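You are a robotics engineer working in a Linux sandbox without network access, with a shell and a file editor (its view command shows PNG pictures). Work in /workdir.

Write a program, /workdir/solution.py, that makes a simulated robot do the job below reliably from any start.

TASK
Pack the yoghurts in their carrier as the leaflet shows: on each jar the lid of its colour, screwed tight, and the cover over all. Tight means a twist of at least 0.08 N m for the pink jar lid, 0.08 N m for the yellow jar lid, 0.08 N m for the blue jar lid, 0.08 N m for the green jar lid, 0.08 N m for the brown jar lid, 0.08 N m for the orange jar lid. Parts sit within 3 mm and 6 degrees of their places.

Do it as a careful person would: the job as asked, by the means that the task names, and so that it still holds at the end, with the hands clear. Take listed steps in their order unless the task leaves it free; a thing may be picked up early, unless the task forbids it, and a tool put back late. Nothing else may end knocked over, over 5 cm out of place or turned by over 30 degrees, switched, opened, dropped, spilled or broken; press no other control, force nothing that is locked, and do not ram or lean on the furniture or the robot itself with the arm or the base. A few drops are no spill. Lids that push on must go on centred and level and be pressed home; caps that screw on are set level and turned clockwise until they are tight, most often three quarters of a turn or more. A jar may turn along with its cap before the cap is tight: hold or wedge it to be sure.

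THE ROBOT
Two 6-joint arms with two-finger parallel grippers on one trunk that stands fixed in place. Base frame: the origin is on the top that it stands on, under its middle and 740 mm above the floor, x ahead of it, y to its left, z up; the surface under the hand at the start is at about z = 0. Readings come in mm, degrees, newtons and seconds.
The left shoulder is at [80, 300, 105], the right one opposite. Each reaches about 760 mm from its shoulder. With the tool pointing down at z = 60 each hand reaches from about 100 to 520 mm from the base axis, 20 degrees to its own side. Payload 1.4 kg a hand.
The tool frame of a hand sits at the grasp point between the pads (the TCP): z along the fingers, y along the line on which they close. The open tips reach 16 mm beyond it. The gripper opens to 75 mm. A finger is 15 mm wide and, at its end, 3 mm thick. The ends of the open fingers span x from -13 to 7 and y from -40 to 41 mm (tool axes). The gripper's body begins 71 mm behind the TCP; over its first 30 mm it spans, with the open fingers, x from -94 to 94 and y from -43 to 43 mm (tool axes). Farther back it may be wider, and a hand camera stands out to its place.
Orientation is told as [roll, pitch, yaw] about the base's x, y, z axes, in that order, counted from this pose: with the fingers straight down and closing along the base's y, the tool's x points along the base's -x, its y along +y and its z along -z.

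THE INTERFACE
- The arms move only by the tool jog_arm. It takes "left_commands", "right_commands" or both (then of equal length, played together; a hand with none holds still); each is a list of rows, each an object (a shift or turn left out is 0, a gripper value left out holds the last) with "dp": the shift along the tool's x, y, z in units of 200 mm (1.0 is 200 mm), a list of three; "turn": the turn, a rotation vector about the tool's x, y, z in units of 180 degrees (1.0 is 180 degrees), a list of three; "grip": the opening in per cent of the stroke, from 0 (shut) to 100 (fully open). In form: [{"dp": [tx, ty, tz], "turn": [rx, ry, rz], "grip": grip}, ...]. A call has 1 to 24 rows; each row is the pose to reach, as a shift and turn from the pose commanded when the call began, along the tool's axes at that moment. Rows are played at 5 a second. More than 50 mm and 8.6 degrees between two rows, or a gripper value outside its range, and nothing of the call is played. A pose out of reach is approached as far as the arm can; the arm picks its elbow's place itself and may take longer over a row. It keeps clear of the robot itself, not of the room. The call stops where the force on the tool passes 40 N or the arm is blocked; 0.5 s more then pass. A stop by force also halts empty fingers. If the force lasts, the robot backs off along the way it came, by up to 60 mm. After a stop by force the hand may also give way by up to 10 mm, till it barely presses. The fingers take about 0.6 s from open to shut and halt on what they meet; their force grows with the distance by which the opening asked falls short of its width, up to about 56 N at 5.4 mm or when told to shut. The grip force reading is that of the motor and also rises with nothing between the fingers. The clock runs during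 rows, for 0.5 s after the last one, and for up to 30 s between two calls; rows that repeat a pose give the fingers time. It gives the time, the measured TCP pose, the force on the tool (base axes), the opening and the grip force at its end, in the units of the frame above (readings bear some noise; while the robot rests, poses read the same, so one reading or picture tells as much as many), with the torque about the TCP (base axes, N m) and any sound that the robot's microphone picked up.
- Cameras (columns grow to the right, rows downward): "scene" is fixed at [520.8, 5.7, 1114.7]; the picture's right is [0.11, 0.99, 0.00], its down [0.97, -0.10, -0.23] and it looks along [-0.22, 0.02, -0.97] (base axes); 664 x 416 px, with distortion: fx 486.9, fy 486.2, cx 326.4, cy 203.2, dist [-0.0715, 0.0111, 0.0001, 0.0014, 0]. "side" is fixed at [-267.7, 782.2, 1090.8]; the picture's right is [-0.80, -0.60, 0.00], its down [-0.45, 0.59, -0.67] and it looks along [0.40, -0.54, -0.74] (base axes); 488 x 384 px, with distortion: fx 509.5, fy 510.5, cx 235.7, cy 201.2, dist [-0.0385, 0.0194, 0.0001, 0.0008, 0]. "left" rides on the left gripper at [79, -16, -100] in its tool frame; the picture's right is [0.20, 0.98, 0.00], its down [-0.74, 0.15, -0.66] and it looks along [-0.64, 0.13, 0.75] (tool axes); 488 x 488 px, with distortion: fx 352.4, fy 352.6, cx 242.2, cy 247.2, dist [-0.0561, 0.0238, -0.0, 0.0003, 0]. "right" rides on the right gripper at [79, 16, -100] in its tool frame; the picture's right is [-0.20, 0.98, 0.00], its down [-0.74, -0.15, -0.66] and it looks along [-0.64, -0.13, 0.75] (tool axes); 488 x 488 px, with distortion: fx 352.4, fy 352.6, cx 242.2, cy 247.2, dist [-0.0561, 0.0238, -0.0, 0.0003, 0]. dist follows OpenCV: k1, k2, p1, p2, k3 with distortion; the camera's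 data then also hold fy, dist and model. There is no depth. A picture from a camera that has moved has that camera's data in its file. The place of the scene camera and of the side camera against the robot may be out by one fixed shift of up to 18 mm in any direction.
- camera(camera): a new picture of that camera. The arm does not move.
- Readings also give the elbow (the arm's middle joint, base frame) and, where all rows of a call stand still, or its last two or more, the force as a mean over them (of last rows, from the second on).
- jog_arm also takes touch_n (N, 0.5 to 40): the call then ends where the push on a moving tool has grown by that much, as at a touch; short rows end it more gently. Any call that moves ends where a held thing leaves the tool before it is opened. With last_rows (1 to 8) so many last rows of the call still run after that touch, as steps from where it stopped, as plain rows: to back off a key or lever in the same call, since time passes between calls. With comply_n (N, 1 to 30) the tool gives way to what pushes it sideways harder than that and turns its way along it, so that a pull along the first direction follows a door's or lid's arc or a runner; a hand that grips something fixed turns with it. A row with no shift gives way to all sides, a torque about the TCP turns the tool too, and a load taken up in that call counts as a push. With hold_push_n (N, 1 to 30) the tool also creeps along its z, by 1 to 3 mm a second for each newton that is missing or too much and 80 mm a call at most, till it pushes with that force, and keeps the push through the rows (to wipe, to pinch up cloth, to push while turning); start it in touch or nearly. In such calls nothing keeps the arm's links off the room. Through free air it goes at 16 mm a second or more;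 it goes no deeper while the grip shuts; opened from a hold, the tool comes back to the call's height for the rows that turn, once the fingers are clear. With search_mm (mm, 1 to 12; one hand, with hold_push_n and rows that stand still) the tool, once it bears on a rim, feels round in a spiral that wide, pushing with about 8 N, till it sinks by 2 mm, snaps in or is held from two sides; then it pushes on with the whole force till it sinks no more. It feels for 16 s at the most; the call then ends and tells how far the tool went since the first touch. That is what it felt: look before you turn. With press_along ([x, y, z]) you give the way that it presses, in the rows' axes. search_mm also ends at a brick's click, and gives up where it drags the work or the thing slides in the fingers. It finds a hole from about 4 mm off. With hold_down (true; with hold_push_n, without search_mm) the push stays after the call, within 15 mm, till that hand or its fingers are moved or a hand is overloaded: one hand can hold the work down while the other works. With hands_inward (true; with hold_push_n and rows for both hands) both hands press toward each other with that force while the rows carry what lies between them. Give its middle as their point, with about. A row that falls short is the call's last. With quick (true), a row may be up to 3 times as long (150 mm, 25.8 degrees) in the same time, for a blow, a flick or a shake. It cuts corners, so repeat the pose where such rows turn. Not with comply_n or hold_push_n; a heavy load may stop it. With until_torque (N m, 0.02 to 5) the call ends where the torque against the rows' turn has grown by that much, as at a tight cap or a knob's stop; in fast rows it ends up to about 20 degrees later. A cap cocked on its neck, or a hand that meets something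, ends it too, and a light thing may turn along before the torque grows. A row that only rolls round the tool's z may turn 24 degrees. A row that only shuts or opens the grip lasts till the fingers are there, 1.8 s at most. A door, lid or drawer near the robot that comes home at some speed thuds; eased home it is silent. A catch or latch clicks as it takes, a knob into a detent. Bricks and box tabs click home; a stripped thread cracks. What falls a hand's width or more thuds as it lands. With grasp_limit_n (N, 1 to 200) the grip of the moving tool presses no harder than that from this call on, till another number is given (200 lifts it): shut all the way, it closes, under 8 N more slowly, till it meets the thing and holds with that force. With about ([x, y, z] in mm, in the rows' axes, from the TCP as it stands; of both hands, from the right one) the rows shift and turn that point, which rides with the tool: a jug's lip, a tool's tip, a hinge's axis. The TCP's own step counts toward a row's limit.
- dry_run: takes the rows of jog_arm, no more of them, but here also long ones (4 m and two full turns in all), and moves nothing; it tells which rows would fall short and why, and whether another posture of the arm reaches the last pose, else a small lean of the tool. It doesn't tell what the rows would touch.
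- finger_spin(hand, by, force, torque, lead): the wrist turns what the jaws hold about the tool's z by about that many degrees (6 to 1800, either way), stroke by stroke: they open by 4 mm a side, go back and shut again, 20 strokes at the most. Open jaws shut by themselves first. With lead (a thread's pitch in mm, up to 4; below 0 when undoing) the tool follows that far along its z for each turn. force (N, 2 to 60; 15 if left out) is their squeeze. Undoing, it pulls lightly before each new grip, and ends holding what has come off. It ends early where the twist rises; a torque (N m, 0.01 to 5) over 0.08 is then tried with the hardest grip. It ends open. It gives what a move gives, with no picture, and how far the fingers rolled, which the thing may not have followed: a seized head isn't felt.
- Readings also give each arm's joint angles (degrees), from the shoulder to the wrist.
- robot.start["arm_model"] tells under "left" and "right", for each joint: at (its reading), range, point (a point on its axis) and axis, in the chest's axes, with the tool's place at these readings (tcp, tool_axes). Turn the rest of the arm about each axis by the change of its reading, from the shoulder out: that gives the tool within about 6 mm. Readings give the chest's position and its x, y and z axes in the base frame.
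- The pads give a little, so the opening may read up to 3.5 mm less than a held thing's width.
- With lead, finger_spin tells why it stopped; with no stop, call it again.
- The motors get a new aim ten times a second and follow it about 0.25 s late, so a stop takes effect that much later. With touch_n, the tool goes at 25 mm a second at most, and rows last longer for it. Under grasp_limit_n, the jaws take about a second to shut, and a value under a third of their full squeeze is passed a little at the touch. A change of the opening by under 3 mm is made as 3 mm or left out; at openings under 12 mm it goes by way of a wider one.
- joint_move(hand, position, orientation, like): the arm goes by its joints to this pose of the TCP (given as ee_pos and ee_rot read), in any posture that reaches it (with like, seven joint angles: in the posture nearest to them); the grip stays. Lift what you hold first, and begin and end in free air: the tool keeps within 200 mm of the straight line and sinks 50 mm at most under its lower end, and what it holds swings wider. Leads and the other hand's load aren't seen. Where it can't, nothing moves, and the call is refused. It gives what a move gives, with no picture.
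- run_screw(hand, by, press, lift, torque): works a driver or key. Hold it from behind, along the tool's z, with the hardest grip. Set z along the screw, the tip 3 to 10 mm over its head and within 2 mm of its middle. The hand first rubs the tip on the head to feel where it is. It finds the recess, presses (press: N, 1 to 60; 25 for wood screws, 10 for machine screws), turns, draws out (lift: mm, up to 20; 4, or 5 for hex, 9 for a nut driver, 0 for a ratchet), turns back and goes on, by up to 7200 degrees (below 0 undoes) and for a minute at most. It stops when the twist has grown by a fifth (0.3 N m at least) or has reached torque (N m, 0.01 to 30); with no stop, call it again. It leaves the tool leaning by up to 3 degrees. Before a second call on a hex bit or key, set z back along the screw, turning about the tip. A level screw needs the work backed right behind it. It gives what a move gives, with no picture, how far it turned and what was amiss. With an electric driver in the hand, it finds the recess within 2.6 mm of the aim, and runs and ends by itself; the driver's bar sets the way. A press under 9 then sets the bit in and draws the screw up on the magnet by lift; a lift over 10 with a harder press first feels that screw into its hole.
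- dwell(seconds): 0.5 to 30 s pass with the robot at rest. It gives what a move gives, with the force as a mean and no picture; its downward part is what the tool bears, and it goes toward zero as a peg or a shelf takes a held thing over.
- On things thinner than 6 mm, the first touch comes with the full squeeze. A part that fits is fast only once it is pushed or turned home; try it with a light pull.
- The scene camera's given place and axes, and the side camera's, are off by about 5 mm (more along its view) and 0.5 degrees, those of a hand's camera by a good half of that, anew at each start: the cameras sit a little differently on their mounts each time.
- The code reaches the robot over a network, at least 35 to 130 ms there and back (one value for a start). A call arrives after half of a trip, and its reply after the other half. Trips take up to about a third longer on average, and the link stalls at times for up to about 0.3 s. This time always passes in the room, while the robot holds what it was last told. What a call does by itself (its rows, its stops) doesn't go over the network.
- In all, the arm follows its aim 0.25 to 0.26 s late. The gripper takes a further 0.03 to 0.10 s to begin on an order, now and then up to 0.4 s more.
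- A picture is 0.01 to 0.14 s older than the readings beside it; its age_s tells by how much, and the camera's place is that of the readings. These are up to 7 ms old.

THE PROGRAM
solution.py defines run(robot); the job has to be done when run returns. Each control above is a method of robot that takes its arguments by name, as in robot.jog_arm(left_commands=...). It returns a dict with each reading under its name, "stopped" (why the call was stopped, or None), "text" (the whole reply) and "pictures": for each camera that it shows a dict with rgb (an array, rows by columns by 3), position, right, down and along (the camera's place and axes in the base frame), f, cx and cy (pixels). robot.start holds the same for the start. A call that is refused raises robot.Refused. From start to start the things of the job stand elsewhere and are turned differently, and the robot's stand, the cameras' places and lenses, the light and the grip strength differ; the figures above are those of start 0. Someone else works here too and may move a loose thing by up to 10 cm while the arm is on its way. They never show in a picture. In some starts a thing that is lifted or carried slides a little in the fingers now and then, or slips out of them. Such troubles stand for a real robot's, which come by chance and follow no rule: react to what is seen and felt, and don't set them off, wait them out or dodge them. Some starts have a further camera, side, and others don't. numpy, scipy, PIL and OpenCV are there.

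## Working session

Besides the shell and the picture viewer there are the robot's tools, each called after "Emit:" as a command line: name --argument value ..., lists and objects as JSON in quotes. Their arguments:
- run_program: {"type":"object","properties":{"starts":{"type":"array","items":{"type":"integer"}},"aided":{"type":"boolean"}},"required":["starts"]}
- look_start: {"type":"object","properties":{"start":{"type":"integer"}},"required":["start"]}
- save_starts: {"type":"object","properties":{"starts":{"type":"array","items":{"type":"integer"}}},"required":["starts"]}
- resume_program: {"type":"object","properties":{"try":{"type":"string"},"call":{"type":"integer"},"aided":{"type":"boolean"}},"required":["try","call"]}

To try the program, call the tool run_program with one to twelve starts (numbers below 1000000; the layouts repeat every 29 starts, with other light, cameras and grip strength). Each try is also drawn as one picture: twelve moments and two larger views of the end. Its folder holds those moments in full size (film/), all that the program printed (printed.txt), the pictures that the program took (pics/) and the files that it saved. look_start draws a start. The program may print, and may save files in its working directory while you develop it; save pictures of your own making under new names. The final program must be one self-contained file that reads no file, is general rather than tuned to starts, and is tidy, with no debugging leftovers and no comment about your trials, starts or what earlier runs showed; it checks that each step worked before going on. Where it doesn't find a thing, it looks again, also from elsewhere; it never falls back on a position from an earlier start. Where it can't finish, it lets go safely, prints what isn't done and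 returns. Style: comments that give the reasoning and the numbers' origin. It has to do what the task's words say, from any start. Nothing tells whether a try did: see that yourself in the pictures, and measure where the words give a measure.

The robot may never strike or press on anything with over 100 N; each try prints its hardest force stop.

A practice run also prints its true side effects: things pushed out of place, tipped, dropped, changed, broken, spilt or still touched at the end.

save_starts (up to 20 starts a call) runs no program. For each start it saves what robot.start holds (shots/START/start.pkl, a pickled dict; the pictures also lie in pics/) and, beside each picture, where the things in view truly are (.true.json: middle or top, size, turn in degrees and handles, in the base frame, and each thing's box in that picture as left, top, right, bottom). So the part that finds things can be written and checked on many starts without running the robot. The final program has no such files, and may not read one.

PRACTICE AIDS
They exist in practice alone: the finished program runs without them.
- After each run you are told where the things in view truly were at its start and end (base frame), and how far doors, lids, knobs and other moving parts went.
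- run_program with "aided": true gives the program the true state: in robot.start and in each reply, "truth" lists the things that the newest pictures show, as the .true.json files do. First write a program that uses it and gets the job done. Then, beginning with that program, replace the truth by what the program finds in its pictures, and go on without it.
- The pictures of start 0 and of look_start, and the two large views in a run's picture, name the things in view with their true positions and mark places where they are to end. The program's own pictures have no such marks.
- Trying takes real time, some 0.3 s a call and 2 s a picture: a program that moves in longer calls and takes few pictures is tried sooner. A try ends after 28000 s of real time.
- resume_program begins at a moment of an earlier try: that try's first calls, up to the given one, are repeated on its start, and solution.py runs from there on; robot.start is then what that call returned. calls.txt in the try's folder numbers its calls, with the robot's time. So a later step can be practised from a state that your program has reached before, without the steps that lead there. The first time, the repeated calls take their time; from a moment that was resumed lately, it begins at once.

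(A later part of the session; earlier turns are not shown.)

Emit:
run_program --starts '[1,2,4,7,8,9,10,11,13,14]' --aided true

```text
start 1: the program ran to its end; ended at 395 s after 189 calls; force stops 0; side effects: none; picture: runs/015_start1/film.png
truly, at the start (base frame, mm): yoghurt carrier middle [362.0, 26.0, 30.0], turned -90.0 degrees; pink yoghurt jar middle [234.0, 358.0, 50.0], turned 22.0 degrees; yellow yoghurt jar middle [454.0, -226.0, 50.0], turned -179.0 degrees; blue yoghurt jar middle [254.0, 263.0, 50.0], turned 124.0 degrees; green yoghurt jar middle [348.0, -172.0, 50.0], turned 8.0 degrees; brown yoghurt jar middle [158.0, 214.0, 38.0], turned 173.0 degrees; orange yoghurt jar middle [377.0, -411.0, 41.0], turned 151.0 degrees; carrier cover middle [442.0, 298.0, 56.0], turned -90.0 degrees; pink jar lid middle [555.0, 75.0, 16.0], turned 68.0 degrees; yellow jar lid middle [211.0, -310.0, 20.0], turned 30.0 degrees; blue jar lid middle [220.0, -54.0, 20.0], turned 109.0 degrees; green jar lid middle [556.0, -159.0, 16.0], turned -72.0 degrees; brown jar lid middle [549.0, -271.0, 18.0], turned 56.0 degrees; orange jar lid middle [187.0, -137.0, 15.0], turned -154.0 degrees; jar board middle [372.0, 26.0, 6.0], turned -90.0 degrees; yoghurt leaflet middle [715.0, 245.0, 133.0], turned -90.0 degrees
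truly, at the end (base frame, mm): yoghurt carrier middle [358.0, 26.0, 30.0], turned -87.0 degrees; pink yoghurt jar middle [234.0, 358.0, 50.0], turned 22.0 degrees; yellow yoghurt jar middle [454.0, -226.0, 50.0], turned -179.0 degrees; blue yoghurt jar middle [254.0, 263.0, 50.0], turned 124.0 degrees; green yoghurt jar middle [348.0, -172.0, 50.0], turned 8.0 degrees; brown yoghurt jar middle [158.0, 214.0, 38.0], turned 173.0 degrees; orange yoghurt jar middle [377.0, -411.0, 41.0], turned 151.0 degrees; carrier cover middle [357.0, 26.0, 82.0], turned -87.0 degrees; pink jar lid middle [555.0, 75.0, 16.0], turned 68.0 degrees; yellow jar lid middle [211.0, -310.0, 20.0], turned 30.0 degrees; blue jar lid middle [220.0, -54.0, 20.0], turned 109.0 degrees; green jar lid middle [556.0, -159.0, 16.0], turned -72.0 degrees; brown jar lid middle [549.0, -271.0, 18.0], turned 56.0 degrees; orange jar lid middle [187.0, -137.0, 15.0], turned -154.0 degrees; jar board middle [372.0, 26.0, 6.0], turned -90.0 degrees; carton leaflet middle [701.0, -192.0, 133.0], turned -90.0 degrees

start 2: the program ran to its end; ended at 346 s after 163 calls; force stops 0; side effects: none; picture: runs/015_start2/film.png
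truly, at the start (base frame, mm): yoghurt carrier middle [318.0, 24.0, 30.0], turned -92.0 degrees; pink yoghurt jar middle [231.0, 352.0, 50.0], turned 170.0 degrees; yellow yoghurt jar middle [448.0, -330.0, 50.0], turned -164.0 degrees; blue yoghurt jar middle [157.0, 47.0, 38.0], turned -108.0 degrees; green yoghurt jar middle [587.0, -258.0, 45.0], turned 120.0 degrees; brown yoghurt jar middle [158.0, 292.0, 38.0], turned 69.0 degrees; orange yoghurt jar middle [491.0, -141.0, 50.0], turned 77.0 degrees; carrier cover middle [398.0, 322.0, 56.0], turned 93.0 degrees; pink jar lid middle [559.0, 26.0, 15.0], turned -71.0 degrees; yellow jar lid middle [215.0, -168.0, 20.0], turned -78.0 degrees; blue jar lid middle [223.0, -389.0, 15.0], turned -132.0 degrees; green jar lid middle [509.0, -58.0, 20.0], turned -110.0 degrees; brown jar lid middle [402.0, -170.0, 20.0], turned -54.0 degrees; orange jar lid middle [171.0, -274.0, 8.0], turned -37.0 degrees; jar board middle [372.0, 26.0, 6.0], turned -90.0 degrees; yoghurt leaflet middle [707.0, 253.0, 133.0], turned -90.0 degrees
truly, at the end (base frame, mm): yoghurt carrier middle [318.0, 24.0, 30.0], turned -92.0 degrees; pink yoghurt jar middle [231.0, 352.0, 50.0], turned 170.0 degrees; yellow yoghurt jar middle [448.0, -330.0, 50.0], turned -164.0 degrees; blue yoghurt jar middle [157.0, 47.0, 38.0], turned -108.0 degrees; green yoghurt jar middle [587.0, -258.0, 45.0], turned 120.0 degrees; brown yoghurt jar middle [158.0, 292.0, 38.0], turned 69.0 degrees; orange yoghurt jar middle [491.0, -141.0, 50.0], turned 77.0 degrees; carrier cover middle [317.0, 23.0, 82.0], turned 89.0 degrees; pink jar lid middle [559.0, 26.0, 15.0], turned -71.0 degrees; yellow jar lid middle [215.0, -168.0, 20.0], turned -78.0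 degrees; blue jar lid middle [223.0, -389.0, 15.0], turned -132.0 degrees; green jar lid middle [509.0, -58.0, 20.0], turned -110.0 degrees; brown jar lid middle [402.0, -170.0, 20.0], turned -54.0 degrees; orange jar lid middle [171.0, -274.0, 8.0], turned -37.0 degrees; jar board middle [372.0, 26.0, 6.0], turned -90.0 degrees

start 4: the program ran to its end; ended at 316 s after 147 calls; force stops 0; side effects: none; picture: runs/015_start4/film.png
truly, at the start (base frame, mm): yoghurt carrier middle [352.0, 42.0, 30.0], turned -90.0 degrees; pink yoghurt jar middle [232.0, 391.0, 50.0], turned -50.0 degrees; yellow yoghurt jar middle [585.0, -163.0, 39.0], turned 163.0 degrees; blue yoghurt jar middle [223.0, 172.0, 50.0], turned 87.0 degrees; green yoghurt jar middle [386.0, -139.0, 50.0], turned -29.0 degrees; brown yoghurt jar middle [195.0, 280.0, 50.0], turned -163.0 degrees; orange yoghurt jar middle [573.0, 152.0, 25.0], turned 54.0 degrees; carrier cover middle [461.0, 290.0, 56.0], turned 176.0 degrees; pink jar lid middle [490.0, -9.0, 20.0], turned 176.0 degrees; yellow jar lid middle [283.0, -368.0, 16.0], turned -6.0 degrees; blue jar lid middle [183.0, -323.0, 18.0], turned 53.0 degrees; green jar lid middle [529.0, -262.0, 20.0], turned -20.0 degrees; brown jar lid middle [355.0, -328.0, 20.0], turned -11.0 degrees; orange jar lid middle [200.0, -92.0, 20.0], turned -22.0 degrees; jar board middle [362.0, 42.0, 6.0], turned -90.0 degrees; yoghurt leaflet middle [702.0, 244.0, 133.0], turned -90.0 degrees
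truly, at the end (base frame, mm): yoghurt carrier middle [352.0, 42.0, 30.0], turned -90.0 degrees; pink yoghurt jar middle [232.0, 391.0, 50.0], turned -50.0 degrees; yellow yoghurt jar middle [585.0, -163.0, 39.0], turned 163.0 degrees; blue yoghurt jar middle [223.0, 172.0, 50.0], turned 87.0 degrees; green yoghurt jar middle [386.0, -139.0, 50.0], turned -29.0 degrees; brown yoghurt jar middle [195.0, 280.0, 50.0], turned -163.0 degrees; orange yoghurt jar middle [573.0, 152.0, 25.0], turned 54.0 degrees; carrier cover middle [351.0, 42.0, 82.0], turned 90.0 degrees; pink jar lid middle [490.0, -9.0, 20.0], turned 176.0 degrees; yellow jar lid middle [283.0, -368.0, 16.0], turned -6.0 degrees; blue jar lid middle [183.0, -323.0, 18.0], turned 53.0 degrees; green jar lid middle [529.0, -262.0, 20.0], turned -20.0 degrees; brown jar lid middle [355.0, -328.0, 20.0], turned -11.0 degrees; orange jar lid middle [200.0, -92.0, 20.0], turned -22.0 degrees; jar board middle [362.0, 42.0, 6.0], turned -90.0 degrees; yoghurt leaflet middle [702.0, 244.0, 133.0], turned -90.0 degrees

start 7: the program ran to its end; ended at 332 s after 154 calls; force stops 0; side effects: none; picture: runs/015_start7/film.png
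truly, at the start (base frame, mm): yoghurt carrier middle [326.0, 50.0, 30.0], turned -94.0 degrees; pink yoghurt jar middle [207.0, 384.0, 50.0], turned 71.0 degrees; yellow yoghurt jar middle [571.0, -110.0, 25.0], turned 93.0 degrees; blue yoghurt jar middle [148.0, 64.0, 38.0], turned 101.0 degrees; green yoghurt jar middle [406.0, -298.0, 50.0], turned -49.0 degrees; brown yoghurt jar middle [184.0, 148.0, 50.0], turned -167.0 degrees; orange yoghurt jar middle [453.0, -190.0, 50.0], turned 71.0 degrees; carrier cover middle [413.0, 361.0, 56.0], turned 150.0 degrees; pink jar lid middle [505.0, -16.0, 20.0], turned 151.0 degrees; yellow jar lid middle [204.0, -325.0, 20.0], turned -72.0 degrees; blue jar lid middle [150.0, -51.0, 8.0], turned 11.0 degrees; green jar lid middle [532.0, -269.0, 15.0], turned 175.0 degrees; brown jar lid middle [326.0, -262.0, 20.0], turned -90.0 degrees; orange jar lid middle [257.0, -214.0, 20.0], turned -30.0 degrees; jar board middle [347.0, 48.0, 6.0], turned -91.0 degrees; yoghurt leaflet middle [689.0, 248.0, 133.0], turned -91.0 degrees
truly, at the end (base frame, mm): yoghurt carrier middle [325.0, 50.0, 30.0], turned -93.0 degrees; pink yoghurt jar middle [207.0, 384.0, 50.0], turned 71.0 degrees; yellow yoghurt jar middle [571.0, -110.0, 25.0], turned 93.0 degrees; blue yoghurt jar middle [148.0, 64.0, 38.0], turned 101.0 degrees; green yoghurt jar middle [406.0, -298.0, 50.0], turned -49.0 degrees; brown yoghurt jar middle [184.0, 148.0, 50.0], turned -167.0 degrees; orange yoghurt jar middle [453.0, -190.0, 50.0], turned 71.0 degrees; carrier cover middle [325.0, 49.0, 82.0], turned 87.0 degrees; pink jar lid middle [505.0, -16.0, 20.0], turned 151.0 degrees; yellow jar lid middle [204.0, -325.0, 20.0], turned -72.0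 degrees; blue jar lid middle [150.0, -51.0, 8.0], turned 11.0 degrees; green jar lid middle [532.0, -269.0, 15.0], turned 175.0 degrees; brown jar lid middle [326.0, -262.0, 20.0], turned -90.0 degrees; orange jar lid middle [257.0, -214.0, 20.0], turned -30.0 degrees; jar board middle [347.0, 48.0, 6.0], turned -90.0 degrees; yoghurt leaflet middle [689.0, 248.0, 133.0], turned -91.0 degrees

start 8: the program ran to its end; ended at 452 s after 196 calls; force stops 0; side effects: yog cover is still touched; picture: runs/015_start8/film.png
truly, at the start (base frame, mm): yoghurt carrier middle [362.0, 26.0, 30.0], turned -90.0 degrees; pink yoghurt jar middle [224.0, 270.0, 50.0], turned 14.0 degrees; yellow yoghurt jar middle [589.0, -294.0, 41.0], turned -174.0 degrees; blue yoghurt jar middle [238.0, 122.0, 50.0], turned 87.0 degrees; green yoghurt jar middle [466.0, -212.0, 50.0], turned 105.0 degrees; brown yoghurt jar middle [175.0, 193.0, 38.0], turned 86.0 degrees; orange yoghurt jar middle [523.0, 6.0, 50.0], turned -144.0 degrees; carrier cover middle [392.0, 292.0, 56.0], turned 89.0 degrees; pink jar lid middle [363.0, -144.0, 20.0], turned 115.0 degrees; yellow jar lid middle [192.0, -346.0, 16.0], turned 17.0 degrees; blue jar lid middle [196.0, 54.0, 18.0], turned 83.0 degrees; green jar lid middle [555.0, -70.0, 16.0], turned 99.0 degrees; brown jar lid middle [510.0, -392.0, 15.0], turned -163.0 degrees; orange jar lid middle [195.0, -114.0, 17.0], turned -47.0 degrees; jar board middle [372.0, 26.0, 6.0], turned -90.0 degrees; yoghurt leaflet middle [710.0, 250.0, 133.0], turned -88.0 degrees
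truly, at the end (base frame, mm): yoghurt carrier middle [361.0, 26.0, 30.0], turned -90.0 degrees; pink yoghurt jar middle [224.0, 270.0, 50.0], turned 14.0 degrees; yellow yoghurt jar middle [589.0, -294.0, 41.0], turned -174.0 degrees; blue yoghurt jar middle [238.0, 122.0, 50.0], turned 87.0 degrees; green yoghurt jar middle [466.0, -212.0, 50.0], turned 105.0 degrees; brown yoghurt jar middle [175.0, 193.0, 38.0], turned 86.0 degrees; orange yoghurt jar middle [523.0, 6.0, 50.0], turned -144.0 degrees; carrier cover middle [374.0, 45.0, 195.0], turned 92.0 degrees; pink jar lid middle [363.0, -144.0, 20.0], turned 115.0 degrees; yellow jar lid middle [192.0, -346.0, 16.0], turned 17.0 degrees; blue jar lid middle [195.0, 54.0, 18.0], turned 83.0 degrees; green jar lid middle [555.0, -70.0, 16.0], turned 99.0 degrees; brown jar lid middle [510.0, -392.0, 15.0], turned -163.0 degrees; orange jar lid middle [195.0, -114.0, 17.0], turned -47.0 degrees; jar board middle [372.0, 26.0, 6.0], turned -90.0 degrees; carton leaflet middle [701.0, -192.0, 133.0], turned -90.0 degrees

start 9: the program ran to its end; ended at 479 s after 220 calls; force stops 0; side effects: yog cover is still touched; picture: runs/015_start9/film.png
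truly, at the start (base frame, mm): yoghurt carrier middle [488.0, 96.0, 30.0], turned -95.0 degrees; pink yoghurt jar middle [172.0, 403.0, 25.0], turned -76.0 degrees; yellow yoghurt jar middle [520.0, -73.0, 50.0], turned 52.0 degrees; blue yoghurt jar middle [261.0, 162.0, 50.0], turned -70.0 degrees; green yoghurt jar middle [438.0, -62.0, 50.0], turned 169.0 degrees; brown yoghurt jar middle [307.0, 430.0, 50.0], turned -127.0 degrees; orange yoghurt jar middle [535.0, -163.0, 50.0], turned 47.0 degrees; carrier cover middle [446.0, 365.0, 56.0], turned 94.0 degrees; pink jar lid middle [448.0, -227.0, 20.0], turned 138.0 degrees; yellow jar lid middle [203.0, -171.0, 17.0], turned -6.0 degrees; blue jar lid middle [259.0, 28.0, 20.0], turned -56.0 degrees; green jar lid middle [553.0, -248.0, 18.0], turned 112.0 degrees; brown jar lid middle [328.0, -368.0, 15.0], turned -134.0 degrees; orange jar lid middle [313.0, -286.0, 20.0], turned -9.0 degrees; jar board middle [392.0, 45.0, 6.0], turned -93.0 degrees; yoghurt leaflet middle [701.0, 244.0, 133.0], turned -90.0 degrees
truly, at the end (base frame, mm): yoghurt carrier middle [488.0, 96.0, 30.0], turned -95.0 degrees; pink yoghurt jar middle [172.0, 403.0, 25.0], turned -76.0 degrees; yellow yoghurt jar middle [520.0, -73.0, 50.0], turned 52.0 degrees; blue yoghurt jar middle [261.0, 162.0, 50.0], turned -70.0 degrees; green yoghurt jar middle [438.0, -62.0, 50.0], turned 169.0 degrees; brown yoghurt jar middle [301.0, 444.0, 50.0], turned -140.0 degrees; orange yoghurt jar middle [535.0, -163.0, 50.0], turned 47.0 degrees; carrier cover middle [405.0, 321.0, 112.0], turned 18.0 degrees; pink jar lid middle [448.0, -227.0, 20.0], turned 138.0 degrees; yellow jar lid middle [202.0, -171.0, 17.0], turned -6.0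 degrees; blue jar lid middle [259.0, 28.0, 20.0], turned -56.0 degrees; green jar lid middle [554.0, -248.0, 18.0], turned 112.0 degrees; brown jar lid middle [328.0, -368.0, 15.0], turned -134.0 degrees; orange jar lid middle [313.0, -286.0, 20.0], turned -9.0 degrees; yoghurt leaflet middle [701.0, 244.0, 133.0], turned -90.0 degrees; jar board middle [392.0, 45.0, 6.0], turned -93.0 degrees

start 10: the program ran to its end; ended at 618 s after 280 calls; force stops 0; side effects: yog cover is still touched; picture: runs/015_start10/film.png
truly, at the start (base frame, mm): yoghurt carrier middle [362.0, 57.0, 30.0], turned -90.0 degrees; pink yoghurt jar middle [167.0, 311.0, 38.0], turned 74.0 degrees; yellow yoghurt jar middle [444.0, -230.0, 50.0], turned -58.0 degrees; blue yoghurt jar middle [139.0, 436.0, 25.0], turned -180.0 degrees; green yoghurt jar middle [586.0, -159.0, 39.0], turned 165.0 degrees; brown yoghurt jar middle [291.0, 252.0, 50.0], turned -67.0 degrees; orange yoghurt jar middle [442.0, -148.0, 50.0], turned -6.0 degrees; carrier cover middle [421.0, 375.0, 56.0], turned -89.0 degrees; pink jar lid middle [511.0, 7.0, 20.0], turned 177.0 degrees; yellow jar lid middle [253.0, -272.0, 20.0], turned 163.0 degrees; blue jar lid middle [184.0, -268.0, 15.0], turned -94.0 degrees; green jar lid middle [333.0, -243.0, 20.0], turned 167.0 degrees; brown jar lid middle [554.0, -341.0, 15.0], turned -106.0 degrees; orange jar lid middle [191.0, -179.0, 16.0], turned -147.0 degrees; jar board middle [372.0, 57.0, 6.0], turned -90.0 degrees; yoghurt leaflet middle [701.0, 244.0, 133.0], turned -90.0 degrees
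truly, at the end (base frame, mm): yoghurt carrier middle [354.0, 67.0, 30.0], turned -89.0 degrees; pink yoghurt jar middle [167.0, 311.0, 38.0], turned 74.0 degrees; yellow yoghurt jar middle [444.0, -230.0, 50.0], turned -58.0 degrees; blue yoghurt jar middle [139.0, 436.0, 25.0], turned -180.0 degrees; green yoghurt jar middle [586.0, -159.0, 39.0], turned 165.0 degrees; brown yoghurt jar middle [285.0, 244.0, 50.0], turned -72.0 degrees; orange yoghurt jar middle [442.0, -148.0, 50.0], turned -6.0 degrees; carrier cover middle [455.0, 342.0, 117.0], turned -134.0 degrees; pink jar lid middle [511.0, 8.0, 20.0], turned 177.0 degrees; yellow jar lid middle [253.0, -272.0, 20.0], turned 163.0 degrees; blue jar lid middle [184.0, -268.0, 15.0], turned -94.0 degrees; green jar lid middle [333.0, -243.0, 20.0], turned 167.0 degrees; brown jar lid middle [554.0, -341.0, 15.0], turned -105.0 degrees; orange jar lid middle [190.0, -179.0, 16.0], turned -147.0 degrees; yoghurt leaflet middle [701.0, 244.0, 133.0], turned -90.0 degrees; jar board middle [372.0, 57.0, 6.0], turned -90.0 degrees

start 11: the program ran to its end; ended at 328 s after 148 calls; force stops 0; side effects: none; picture: runs/015_start11/film.png
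truly, at the start (base frame, mm): yoghurt carrier middle [362.0, 26.0, 30.0], turned -90.0 degrees; pink yoghurt jar middle [160.0, 118.0, 38.0], turned 178.0 degrees; yellow yoghurt jar middle [451.0, -141.0, 50.0], turned 65.0 degrees; blue yoghurt jar middle [247.0, 236.0, 50.0], turned -22.0 degrees; green yoghurt jar middle [484.0, -411.0, 41.0], turned -63.0 degrees; brown yoghurt jar middle [144.0, 421.0, 25.0], turned -8.0 degrees; orange yoghurt jar middle [372.0, -264.0, 50.0], turned 60.0 degrees; carrier cover middle [447.0, 269.0, 56.0], turned 10.0 degrees; pink jar lid middle [554.0, -21.0, 16.0], turned -8.0 degrees; yellow jar lid middle [157.0, -81.0, 8.0], turned 20.0 degrees; blue jar lid middle [292.0, -145.0, 20.0], turned 23.0 degrees; green jar lid middle [380.0, -372.0, 20.0], turned -13.0 degrees; brown jar lid middle [550.0, -133.0, 17.0], turned 172.0 degrees; orange jar lid middle [221.0, 42.0, 20.0], turned 128.0 degrees; jar board middle [372.0, 26.0, 6.0], turned -90.0 degrees; yoghurt leaflet middle [701.0, 244.0, 133.0], turned -90.0 degrees
truly, at the end (base frame, mm): yoghurt carrier middle [362.0, 26.0, 30.0], turned -90.0 degrees; pink yoghurt jar middle [71.0, 109.0, 38.0], turned 158.0 degrees; yellow yoghurt jar middle [451.0, -141.0, 50.0], turned 65.0 degrees; blue yoghurt jar middle [247.0, 236.0, 50.0], turned -22.0 degrees; green yoghurt jar middle [484.0, -411.0, 41.0], turned -63.0 degrees; brown yoghurt jar middle [144.0, 421.0, 25.0], turned -8.0 degrees; orange yoghurt jar middle [372.0, -264.0, 50.0], turned 60.0 degrees; carrier cover middle [361.0, 26.0, 82.0], turned -90.0 degrees; pink jar lid middle [554.0, -21.0, 16.0], turned -8.0 degrees; yellow jar lid middle [157.0, -81.0, 8.0], turned 20.0 degrees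; blue jar lid middle [292.0, -145.0, 20.0], turned 23.0 degrees; green jar lid middle [380.0, -372.0, 20.0], turned -13.0 degrees; brown jar lid middle [550.0, -133.0, 17.0], turned 172.0 degrees; orange jar lid middle [221.0, 42.0, 20.0], turned 128.0 degrees; jar board middle [372.0, 26.0, 6.0], turned -90.0 degrees; yoghurt leaflet middle [701.0, 244.0, 133.0], turned -90.0 degrees

start 13: the program ran to its end; ended at 337 s after 156 calls; force stops 0; side effects: none; picture: runs/015_start13/film.png
truly, at the start (base frame, mm): yoghurt carrier middle [362.0, 26.0, 30.0], turned -90.0 degrees; pink yoghurt jar middle [136.0, 51.0, 25.0], turned -2.0 degrees; yellow yoghurt jar middle [525.0, -228.0, 50.0], turned -80.0 degrees; blue yoghurt jar middle [238.0, 423.0, 50.0], turned 47.0 degrees; green yoghurt jar middle [484.0, -357.0, 50.0], turned 20.0 degrees; brown yoghurt jar middle [135.0, 165.0, 25.0], turned 72.0 degrees; orange yoghurt jar middle [446.0, -233.0, 50.0], turned 158.0 degrees; carrier cover middle [454.0, 352.0, 56.0], turned -19.0 degrees; pink jar lid middle [516.0, -68.0, 20.0], turned 102.0 degrees; yellow jar lid middle [209.0, -383.0, 15.0], turned 171.0 degrees; blue jar lid middle [247.0, -183.0, 20.0], turned 89.0 degrees; green jar lid middle [399.0, -323.0, 20.0], turned 82.0 degrees; brown jar lid middle [387.0, -157.0, 20.0], turned -101.0 degrees; orange jar lid middle [164.0, -156.0, 8.0], turned -83.0 degrees; jar board middle [372.0, 26.0, 6.0], turned -90.0 degrees; yoghurt leaflet middle [709.0, 245.0, 133.0], turned -90.0 degrees
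truly, at the end (base frame, mm): yoghurt carrier middle [362.0, 26.0, 30.0], turned -90.0 degrees; pink yoghurt jar middle [136.0, 51.0, 25.0], turned -2.0 degrees; yellow yoghurt jar middle [525.0, -228.0, 50.0], turned -80.0 degrees; blue yoghurt jar middle [238.0, 423.0, 50.0], turned 47.0 degrees; green yoghurt jar middle [484.0, -357.0, 50.0], turned 20.0 degrees; brown yoghurt jar middle [135.0, 165.0, 25.0], turned 72.0 degrees; orange yoghurt jar middle [446.0, -233.0, 50.0], turned 158.0 degrees; carrier cover middle [361.0, 25.0, 82.0], turned -90.0 degrees; pink jar lid middle [516.0, -68.0, 20.0], turned 102.0 degrees; yellow jar lid middle [209.0, -383.0, 15.0], turned 171.0 degrees; blue jar lid middle [247.0, -183.0, 20.0], turned 89.0 degrees; green jar lid middle [399.0, -323.0, 20.0], turned 82.0 degrees; brown jar lid middle [387.0, -157.0, 20.0], turned -100.0 degrees; orange jar lid middle [164.0, -156.0, 8.0], turned -83.0 degrees; jar board middle [372.0, 26.0, 6.0], turned -90.0 degrees; yoghurt leaflet middle [709.0, 245.0, 133.0], turned -90.0 degrees

start 14: the program ran to its end; ended at 767 s after 397 calls; force stops 0; side effects: none; picture: runs/015_start14/film.png
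truly, at the start (base frame, mm): yoghurt carrier middle [367.0, 50.0, 30.0], turned -91.0 degrees; pink yoghurt jar middle [219.0, 398.0, 50.0], turned -42.0 degrees; yellow yoghurt jar middle [545.0, 57.0, 50.0], turned -62.0 degrees; blue yoghurt jar middle [178.0, 109.0, 38.0], turned 11.0 degrees; green yoghurt jar middle [495.0, -405.0, 25.0], turned 154.0 degrees; brown yoghurt jar middle [242.0, 215.0, 50.0], turned -69.0 degrees; orange yoghurt jar middle [528.0, -100.0, 50.0], turned 78.0 degrees; carrier cover middle [422.0, 396.0, 56.0], turned 11.0 degrees; pink jar lid middle [361.0, -332.0, 20.0], turned 103.0 degrees; yellow jar lid middle [265.0, -217.0, 20.0], turned -177.0 degrees; blue jar lid middle [210.0, -26.0, 20.0], turned 39.0 degrees; green jar lid middle [440.0, -295.0, 20.0], turned -68.0 degrees; brown jar lid middle [528.0, -252.0, 20.0], turned 97.0 degrees; orange jar lid middle [171.0, -135.0, 8.0], turned -71.0 degrees; jar board middle [377.0, 50.0, 6.0], turned -91.0 degrees; yoghurt leaflet middle [701.0, 244.0, 133.0], turned -90.0 degrees
truly, at the end (base frame, mm): yoghurt carrier middle [364.0, 51.0, 30.0], turned -93.0 degrees; pink yoghurt jar middle [219.0, 398.0, 50.0], turned -42.0 degrees; yellow yoghurt jar middle [545.0, 57.0, 50.0], turned -62.0 degrees; blue yoghurt jar middle [178.0, 109.0, 38.0], turned 11.0 degrees; green yoghurt jar middle [495.0, -405.0, 25.0], turned 154.0 degrees; brown yoghurt jar middle [242.0, 215.0, 50.0], turned -69.0 degrees; orange yoghurt jar middle [528.0, -100.0, 50.0], turned 78.0 degrees; carrier cover middle [363.0, 50.0, 82.0], turned -93.0 degrees; pink jar lid middle [361.0, -332.0, 20.0], turned 103.0 degrees; yellow jar lid middle [265.0, -217.0, 20.0], turned -177.0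 degrees; blue jar lid middle [210.0, -26.0, 20.0], turned 39.0 degrees; green jar lid middle [440.0, -295.0, 20.0], turned -68.0 degrees; brown jar lid middle [528.0, -252.0, 20.0], turned 97.0 degrees; orange jar lid middle [171.0, -135.0, 8.0], turned -71.0 degrees; jar board middle [377.0, 50.0, 6.0], turned -91.0 degrees; yoghurt leaflet middle [701.0, 244.0, 133.0], turned -90.0 degrees
```

```bash
cd /workdir; for s in 1 2 4; do echo "#### $s"; cut -c1-210 runs/015_start$s/log.txt; done
```

```text
#### 1
[67] find ['cover', 'pink jar', 'yellow jar']
[67] survey -> 
   carrier [358.  26.  30.] tilt 1 err [-4. -0. -0.] truetilt 0
   cover [435. 296.  56.] tilt 0 err [-7. -2.  0.] truetilt 0
   pink jar [231. 358.  53.] tilt 0 err [-3.  0.  3.] truetilt 0 doubted
   yellow jar [ 452. -224.   49.] tilt 0 err [-2.  2. -1.] truetilt 0
   blue jar [251. 263.  52.] tilt 1 err [-3.  0.  2.] truetilt 0
   green jar [ 346. -171.   50.] tilt 1 err [-2.  1. -0.] truetilt 0
   brown jar [151. 217.  39.] tilt 0 err [-7.  3.  1.] truetilt 0 doubted
   orange jar [ 374. -408.   40.] tilt 53 err [-3.  3. -1.] truetilt 54
   pink lid [551.  75.  13.] tilt 21 err [-4.  0. -3.] truetilt 20
   yellow lid [ 208. -308.   24.] tilt 1 err [-3.  2.  4.] truetilt 0
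   blue lid [218. -57.  22.] tilt 0 err [-2. -3.  2.] truetilt 0
   green lid [ 553. -158.   13.] tilt 19 err [-3.  1. -3.] truetilt 20
   brown lid [ 546. -272.   14.] tilt 27 err [-3. -1. -4.] truetilt 25
   orange lid [ 185. -139.   21.] tilt 17 err [-2. -2.  6.] truetilt 19
[94] pack ==== cover real 340 cpu 60 mem 298
[97] locate -> 1 views cover [440. 297.  54.] tilt 1 err [-2. -1. -2.] truetilt 0
[97] take left pitch -30 h 44
[105] take -> w 59.8 pitch -30 h 44 grip [18.1  0.  40.8] cover [431. 297.  91.] tilt 4 err [-3. -0. -4.] truetilt 2
[108] look_at_work -> off seat [-10.   -6.8  72.8] tilt 0.7 yaw -0.6 grip [15.6  3.4 38.3] pitch -30 h 41 | true off seat [-8. -8. 74.] yaw 0 tilt 1
[113] look_at_work -> off seat [ 0.3 -0.7 65.5] tilt 0.0 yaw -0.1 grip [16.4  2.3 39.5] pitch -30 h 42 | true off seat [ 3. -2. 66.] yaw 0 tilt 0
[114] sink -> at [-1.2  0.4 16.1] tilt 0.4 yaw 0.3 F [1.2, -2.4, -0.6]
[118] look_at_work -> off seat [-1.3  0.1 14.6] tilt 0.3 yaw -0.0 grip [17.2  3.5 39.6] pitch -29 h 43 | true off seat [ 1. -1. 16.] yaw 0 tilt 0
[118] TEST offset [0. 0. 0. 0. 0. 0.]
[119] sink -> at [-0.7  1.  -2.6] tilt 0.4 yaw 0.1 F [0.5, -0.2, -1.7]
[120] look_at_work -> off seat [-2.2  0.8 -2.8] tilt 0.7 yaw 1.1 grip [17.3  4.8 39.8] pitch -29 h 43 | true off seat [ 1. -0. -1.] yaw 0 tilt 0
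[124] look_at_work -> off seat [ 0.4  0.3 15.9] tilt 0.3 yaw -0.1 grip [17.1  3.2 40.1] pitch -30 h 43 | true off seat [ 2. -1. 17.] yaw 0 tilt 0
[124] TEST offset [2.1 1.3 0.  0.  0.  0.5]
[125] sink -> at [-2.6  0.3 -1.1] tilt 0.7 yaw -0.2 F [0.9, 0.7, -1.4]
[126] look_at_work -> off seat [-1.5  0.6 -0.7] tilt 0.8 yaw 0.5 grip [17.6  4.1 39.6] pitch -30 h 43 | true off seat [ 1. -0.  0.] yaw 1 tilt 1
[130] look_at_work -> off seat [ 5.4 -5.6 21.6] tilt 2.3 yaw -2.7 grip [19.4 -2.4 32.8] pitch -31 h 38 | true off seat [ 3. -2. 18.] yaw 0 tilt 0
[132] look_at_work -> off seat [ 6.3 -8.2 23.7] tilt 2.8 yaw -0.4 grip [22.7 -8.  21.7] pitch -34 h 31 | true off seat [-3.  3. 12.] yaw 3 tilt 2
[133] the left hand met something on its way
[143] look_at_work -> off seat [-10.8  -4.4  63.9] tilt 4.7 yaw 5.0 grip [21.6 -2.9 28.1] pitch -35 h 35 | true off seat [-14.   2.  57.] yaw 3 tilt 3
[148] look_at_work -> off seat [-2.2  5.6 62.8] tilt 2.0 yaw -0.8 grip [18.6 -0.4 34.2] pitch -33 h 39 | true off seat [-3.  7. 60.] yaw -2 tilt 4
[152] look_at_work -> off seat [-2.2  2.1 59.9] tilt 1.8 yaw -1.0 grip [17.9  1.2 39.4] pitch -32 h 43 | true off seat [-1.  0. 61.] yaw -1 tilt 2
[156] look_at_work -> off seat [ 0.1  0.6 66.3] tilt 0.5 yaw -0.3 grip [17.4  0.9 40.4] pitch -31 h 44 | true off seat [ 2. -2. 68.] yaw 0 tilt 0
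[157] sink -> at [-1.6 -1.5 14.5] tilt 0.8 yaw 0.4 F [-0.9, 1.3, -2.5]
[160] look_at_work -> off seat [-0.8 -1.  15.8] tilt 0.5 yaw -0.0 grip [18.4  2.2 40.3] pitch -31 h 44 | true off seat [-0. -3. 17.] yaw 0 tilt 0
[160] TEST offset [0. 0. 0. 0. 0. 0.]
[161] sink -> at [-0.5  1.5 -2. ] tilt 0.2 yaw 0.2 F [1.0, -0.1, -2.4]
[162] look_at_work -> off seat [-1.4  0.8 -1.8] tilt 0.7 yaw 0.2 grip [18.7  3.2 39.9] pitch -31 h 44 | true off seat [-0. -1. -1.] yaw 0 tilt 1
[167] look_at_work -> off seat [-0.3 -1.  15.8] tilt 0.3 yaw -0.3 grip [18.4  1.9 40.2] pitch -31 h 44 | true off seat [ 1. -3. 17.] yaw 0 tilt 0
[167] TEST offset [ 2.5  0.5  0.   0.   0.  -0.5]
[168] sink -> at [-1.7  0.8 -2.7] tilt 0.2 yaw 0.3 F [1.4, -1.6, -1.8]
[169] look_at_work -> off seat [ 0.2  1.6 -2.9] tilt 0.3 yaw -0.4 grip [18.1  2.5 40.7] pitch -31 h 44 | true off seat [ 1. -1. -1.] yaw 0 tilt 0
[174] look_at_work -> off seat [-1.5  0.1 16.1] tilt 0.3 yaw -0.1 grip [18.1  1.7 40.5] pitch -31 h 44 | true off seat [-0. -2. 18.] yaw 0 tilt 1
[174] TEST offset [ 2.  -4.6  0.   0.   0.   1. ]
[175] sink -> at [-1.3  4.3  5.5] tilt 1.7 yaw 0.1 F [-0.3, -0.3, 0.9]
[176] look_at_work -> off seat [ 0.6 -1.3  5.9] tilt 0.9 yaw 1.2 grip [18.7  2.  39.5] pitch -32 h 43 | true off seat [ 2. -3.  7.] yaw 1 tilt 1
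[178] feel_round -> at [ 1.1 -2.1 -2. ] tilt 0.7 yaw 1.8 F [-0.7, 0.7, -3.0]
[179] look_at_work -> off seat [ 1.4  0.6 -1. ] tilt 0.8 yaw 0.4 grip [18.4  2.5 40.5] pitch -32 h 44 | true off seat [ 0.9 -1.1  0. ] yaw -1 tilt 1
[184] look_at_work -> off seat [ 0.2  0.2 16. ] tilt 0.3 yaw -0.5 grip [18.3  2.  40.5] pitch -32 h 44 | true off seat [ 0.9 -2.  17. ] yaw -1 tilt 0
[185] sink -> at [-0.1  0.6 -2.8] tilt 0.4 yaw 0.2 F [1.5, -2.2, -0.5]
[186] look_at_work -> off seat [-1.   0.5 -2.7] tilt 0.5 yaw 0.3 grip [18.4  2.8 40.2] pitch -31 h 44 | true off seat [-0.1 -2.  -2. ] yaw 0 tilt 0
[190] pack -> True true off seat [-0.1 -1.  -2. ] yaw 0 tilt 0
[190] END real 679 cpu 68
#### 2
[71] find ['cover', 'pink jar', 'yellow jar']
[71] survey -> 
   carrier [315.  24.  30.] tilt 1 err [-3.  0.  0.] truetilt 0
   cover [395. 320.  54.] tilt 0 err [-3. -2. -2.] truetilt 0
   pink jar [227. 354.  51.] tilt 1 err [-4.  2.  1.] truetilt 0
   yellow jar [ 446. -329.   50.] tilt 0 err [-2.  1.  0.] truetilt 0
   blue jar [153.  49.  39.] tilt 0 err [-4.  2.  1.] truetilt 0
   green jar [ 584. -258.   42.] tilt 54 err [-3.  0. -3.] truetilt 53
   brown jar [155. 292.  40.] tilt 0 err [-3.  0.  2.] truetilt 0
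   orange jar [ 490. -141.   47.] tilt 1 err [-1. -0. -3.] truetilt 0
   pink lid [555.  27.  15.] tilt 18 err [-4.  1. -0.] truetilt 18
   yellow lid [ 211. -168.   24.] tilt 1 err [-4.  0.  4.] truetilt 0
   blue lid [ 220. -386.   21.] tilt 20 err [-3.  3.  6.] truetilt 19
   green lid [506. -57.  20.] tilt 0 err [-3.  1. -0.] truetilt 0
   brown lid [ 400. -170.   20.] tilt 0 err [-2.  0. -0.] truetilt 0
   orange lid [ 167. -273.   13.] tilt 1 err [-4.  1.  5.] truetilt 0
[99] pack ==== cover real 370 cpu 56 mem 304
[102] locate -> 1 views cover [396. 322.  53.] tilt 1 err [-2. -0. -3.] truetilt 0
[102] take left pitch -24 h 44
[110] take -> w 59.7 pitch -24 h 46 grip [15.5  0.  42.9] cover [389. 321.  92.] tilt 2 err [-3. -0. -5.] truetilt 2
[113] look_at_work -> off seat [-9.2 -9.8 73.9] tilt 0.5 yaw -0.5 grip [14.8  1.8 40.4] pitch -24 h 43 | true off seat [-7.7 -9.3 74. ] yaw 0 tilt 1
[118] look_at_work -> off seat [ 3.7 -3.8 67.1] tilt 0.9 yaw -1.9 grip [17.1 -2.9 38.1] pitch -24 h 42 | true off seat [ 2.  -0.9 66. ] yaw 0 tilt 0
[122] look_at_work -> off seat [ 4.6 -3.8 62.7] tilt 1.3 yaw -1.8 grip [21.5 -7.4 40. ] pitch -25 h 46 | true off seat [-2.1  1.9 59. ] yaw 2 tilt 1
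[128] look_at_work -> off seat [-7.5  7.4 60. ] tilt 1.9 yaw 3.4 grip [15.7 -1.7 48.3] pitch -24 h 51 | true off seat [-7.2  6.8 60. ] yaw 4 tilt 2
[129] sink -> at [-1.7 -1.8 14.6] tilt 0.7 yaw 0.3 F [-0.8, 1.2, -2.2]
[133] look_at_work -> off seat [-2.1 -0.9 14.8] tilt 0.2 yaw 0.1 grip [16.5 -1.1 48.5] pitch -24 h 51 | true off seat [-0.9 -2.  15. ] yaw 1 tilt 0
[133] TEST offset [0. 0. 0. 0. 0. 0.]
[134] sink -> at [ 0.3  0.7 -2.3] tilt 0.1 yaw 0.1 F [0.2, 0.6, -1.1]
[135] look_at_work -> off seat [-0.1  1.3 -2.9] tilt 0.6 yaw -0.1 grip [16.3 -0.8 49.1] pitch -24 h 51 | true off seat [ 1.  0. -2.] yaw 1 tilt 0
[140] look_at_work -> off seat [-1.8 -1.4 15.2] tilt 0.3 yaw 0.1 grip [16.4 -0.7 48.8] pitch -24 h 51 | true off seat [-0.9 -3.  16. ] yaw 1 tilt 0
[140] TEST offset [-0.  -2.5  0.   0.   0.   0.5]
[141] sink -> at [ 0.2  2.8 -0.5] tilt 0.6 yaw -0.2 F [0.8, -1.0, -0.9]
[142] look_at_work -> off seat [-0.6  0.5 -0.5] tilt 1.2 yaw 0.5 grip [16.1  0.3 48.9] pitch -23 h 51 | true off seat [ 1. -1.  0.] yaw 1 tilt 1
[147] look_at_work -> off seat [ 0.4  0.6 15.7] tilt 0.4 yaw -0.5 grip [16.5 -0.9 48.6] pitch -24 h 51 | true off seat [ 2.  -0.9 17. ] yaw 0 tilt 1
[147] TEST offset [-0.1  5.   0.   0.   0.  -1. ]
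[148] sink -> at [-0.6  2.3  2.7] tilt 0.8 yaw -0.0 F [0.6, -0.4, 2.4]
[149] look_at_work -> off seat [-1.7  5.7  3. ] tilt 2.1 yaw -0.9 grip [18.   0.3 47.9] pitch -26 h 51 | true off seat [-0.1  4.   5. ] yaw 0 tilt 2
[154] look_at_work -> off seat [-1.2 -1.4 15.2] tilt 2.8 yaw 0.0 grip [18.1 -0.3 47.9] pitch -26 h 51 | true off seat [ 0.1 -3.  17. ] yaw 1 tilt 3
[158] look_at_work -> off seat [ 0.4 -0.8 16. ] tilt 0.2 yaw 0.1 grip [18.2 -0.5 47.9] pitch -26 h 51 | true off seat [ 1.1 -2.  17. ] yaw 1 tilt 0
[159] sink -> at [-0.2  1.5 -2.1] tilt 0.4 yaw 0.2 F [0.7, -0.7, -1.0]
[160] look_at_work -> off seat [-0.8  1.3 -1.7] tilt 0.9 yaw 0.2 grip [18.2  0.2 47.5] pitch -26 h 51 | true off seat [ 1.  0. -1.] yaw 1 tilt 1
[164] pack -> True true off seat [ 1. -1. -2.] yaw 1 tilt 0
[164] END real 564 cpu 61
#### 4
[70] find ['cover', 'pink jar', 'yellow jar']
[70] survey -> 
   carrier [350.  41.  30.] tilt 1 err [-2. -1. -0.] truetilt 0
   cover [462. 286.  53.] tilt 1 err [ 1. -4. -3.] truetilt 0
   pink jar [230. 388.  50.] tilt 1 err [-2. -3.  0.] truetilt 0
   yellow jar [ 582. -165.   38.] tilt 61 err [-3. -2. -1.] truetilt 60
   blue jar [221. 172.  50.] tilt 1 err [-2.  0.  0.] truetilt 0
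   green jar [ 384. -140.   50.] tilt 1 err [-2. -1.  0.] truetilt 0
   brown jar [192. 278.  50.] tilt 0 err [-3. -2.  0.] truetilt 0
   orange jar [571. 152.  22.] tilt 90 err [-2. -0. -3.] truetilt 90
   pink lid [488. -11.  18.] tilt 1 err [-2. -2. -2.] truetilt 0
   yellow lid [ 280. -369.   22.] tilt 22 err [-3. -1.  6.] truetilt 22
   blue lid [ 180. -324.   24.] tilt 25 err [-3. -1.  6.] truetilt 26
   green lid [ 526. -264.   19.] tilt 1 err [-3. -2. -1.] truetilt 0
   brown lid [ 352. -331.   22.] tilt 0 err [-3. -3.  2.] truetilt 0
   orange lid [197. -94.  22.] tilt 1 err [-3. -2.  2.] truetilt 0
[98] pack ==== cover real 372 cpu 61 mem 304
[100] locate -> 1 views cover [459. 289.  53.] tilt 0 err [-2. -1. -3.] truetilt 0
[100] take left pitch -30 h 44
[108] take -> w 17.9 pitch -30 h 44 grip [17.8  0.  40.5] cover [452. 289.  91.] tilt 3 err [-2.  0. -5.] truetilt 2
[111] look_at_work -> off seat [-11.6  -5.2  74. ] tilt 0.5 yaw 1.1 grip [18.8  1.8 37.9] pitch -30 h 42 | true off seat [-11.  -7.  74.] yaw 1 tilt 0
[116] look_at_work -> off seat [ 0.3  0.1 66.4] tilt 0.4 yaw 0.2 grip [18.9  1.7 38.3] pitch -30 h 43 | true off seat [ 2. -2. 67.] yaw 0 tilt 0
[117] sink -> at [-2.2 -1.6 13.5] tilt 1.0 yaw 0.0 F [-0.4, 1.1, -2.6]
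[121] look_at_work -> off seat [ 0.4  0.7 15.9] tilt 0.4 yaw -0.2 grip [18.   0.8 38.6] pitch -30 h 42 | true off seat [ 2. -1. 17.] yaw 0 tilt 1
[121] TEST offset [0. 0. 0. 0. 0. 0.]
[122] sink -> at [-1.1  0.5 -2.8] tilt 0.2 yaw 0.1 F [-0.1, -0.8, -1.1]
[123] look_at_work -> off seat [-1.7  0.5 -2.7] tilt 0.5 yaw -0.1 grip [18.9  1.4 38.5] pitch -30 h 43 | true off seat [-0. -1. -2.] yaw 0 tilt 0
[128] look_at_work -> off seat [ 0.6  2.  13.9] tilt 0.8 yaw 0.1 grip [18.5  1.7 39.4] pitch -29 h 43 | true off seat [ 2. -1. 16.] yaw 0 tilt 1
[128] TEST offset [-1.3  2.1  0.   0.   0.  -0.5]
[129] sink -> at [-0.5 -0.3 -2.6] tilt 0.3 yaw 0.1 F [-0.2, 0.6, -0.7]
[130] look_at_work -> off seat [-2.   1.4 -1.9] tilt 0.2 yaw -0.5 grip [18.5  1.7 38.7] pitch -29 h 43 | true off seat [-0. -1. -1.] yaw 0 tilt 0
[135] look_at_work -> off seat [ 0.8  0.9 14.9] tilt 0.8 yaw -0.3 grip [17.9  1.7 39.4] pitch -29 h 43 | true off seat [ 2. -1. 16.] yaw 0 tilt 1
[135] TEST offset [ 2.2  4.5  0.   0.   0.  -1. ]
[136] sink -> at [-1.8 -1.9 -1.8] tilt 0.1 yaw 0.4 F [-1.5, 1.9, -2.2]
[137] look_at_work -> off seat [-0.2  1.7 -1.1] tilt 0.9 yaw -0.8 grip [18.3  1.2 38.6] pitch -29 h 43 | true off seat [ 1. -0.  0.] yaw -1 tilt 1
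[142] look_at_work -> off seat [ 0.4 -0.7 16.5] tilt 0.3 yaw -0.2 grip [17.6  2.1 38.8] pitch -29 h 43 | true off seat [ 2. -3. 18.] yaw 0 tilt 0
[143] sink -> at [-0.5  1.  -2.7] tilt 0.3 yaw 0.2 F [0.2, 0.3, -1.1]
[144] look_at_work -> off seat [-1.1  0.5 -2.6] tilt 0.7 yaw -0.1 grip [18.5  2.1 38.6] pitch -29 h 43 | true off seat [-0. -1. -1.] yaw 0 tilt 0
[148] pack -> True true off seat [-0. -1. -2.] yaw 0 tilt 0
[148] END real 529 cpu 65
```

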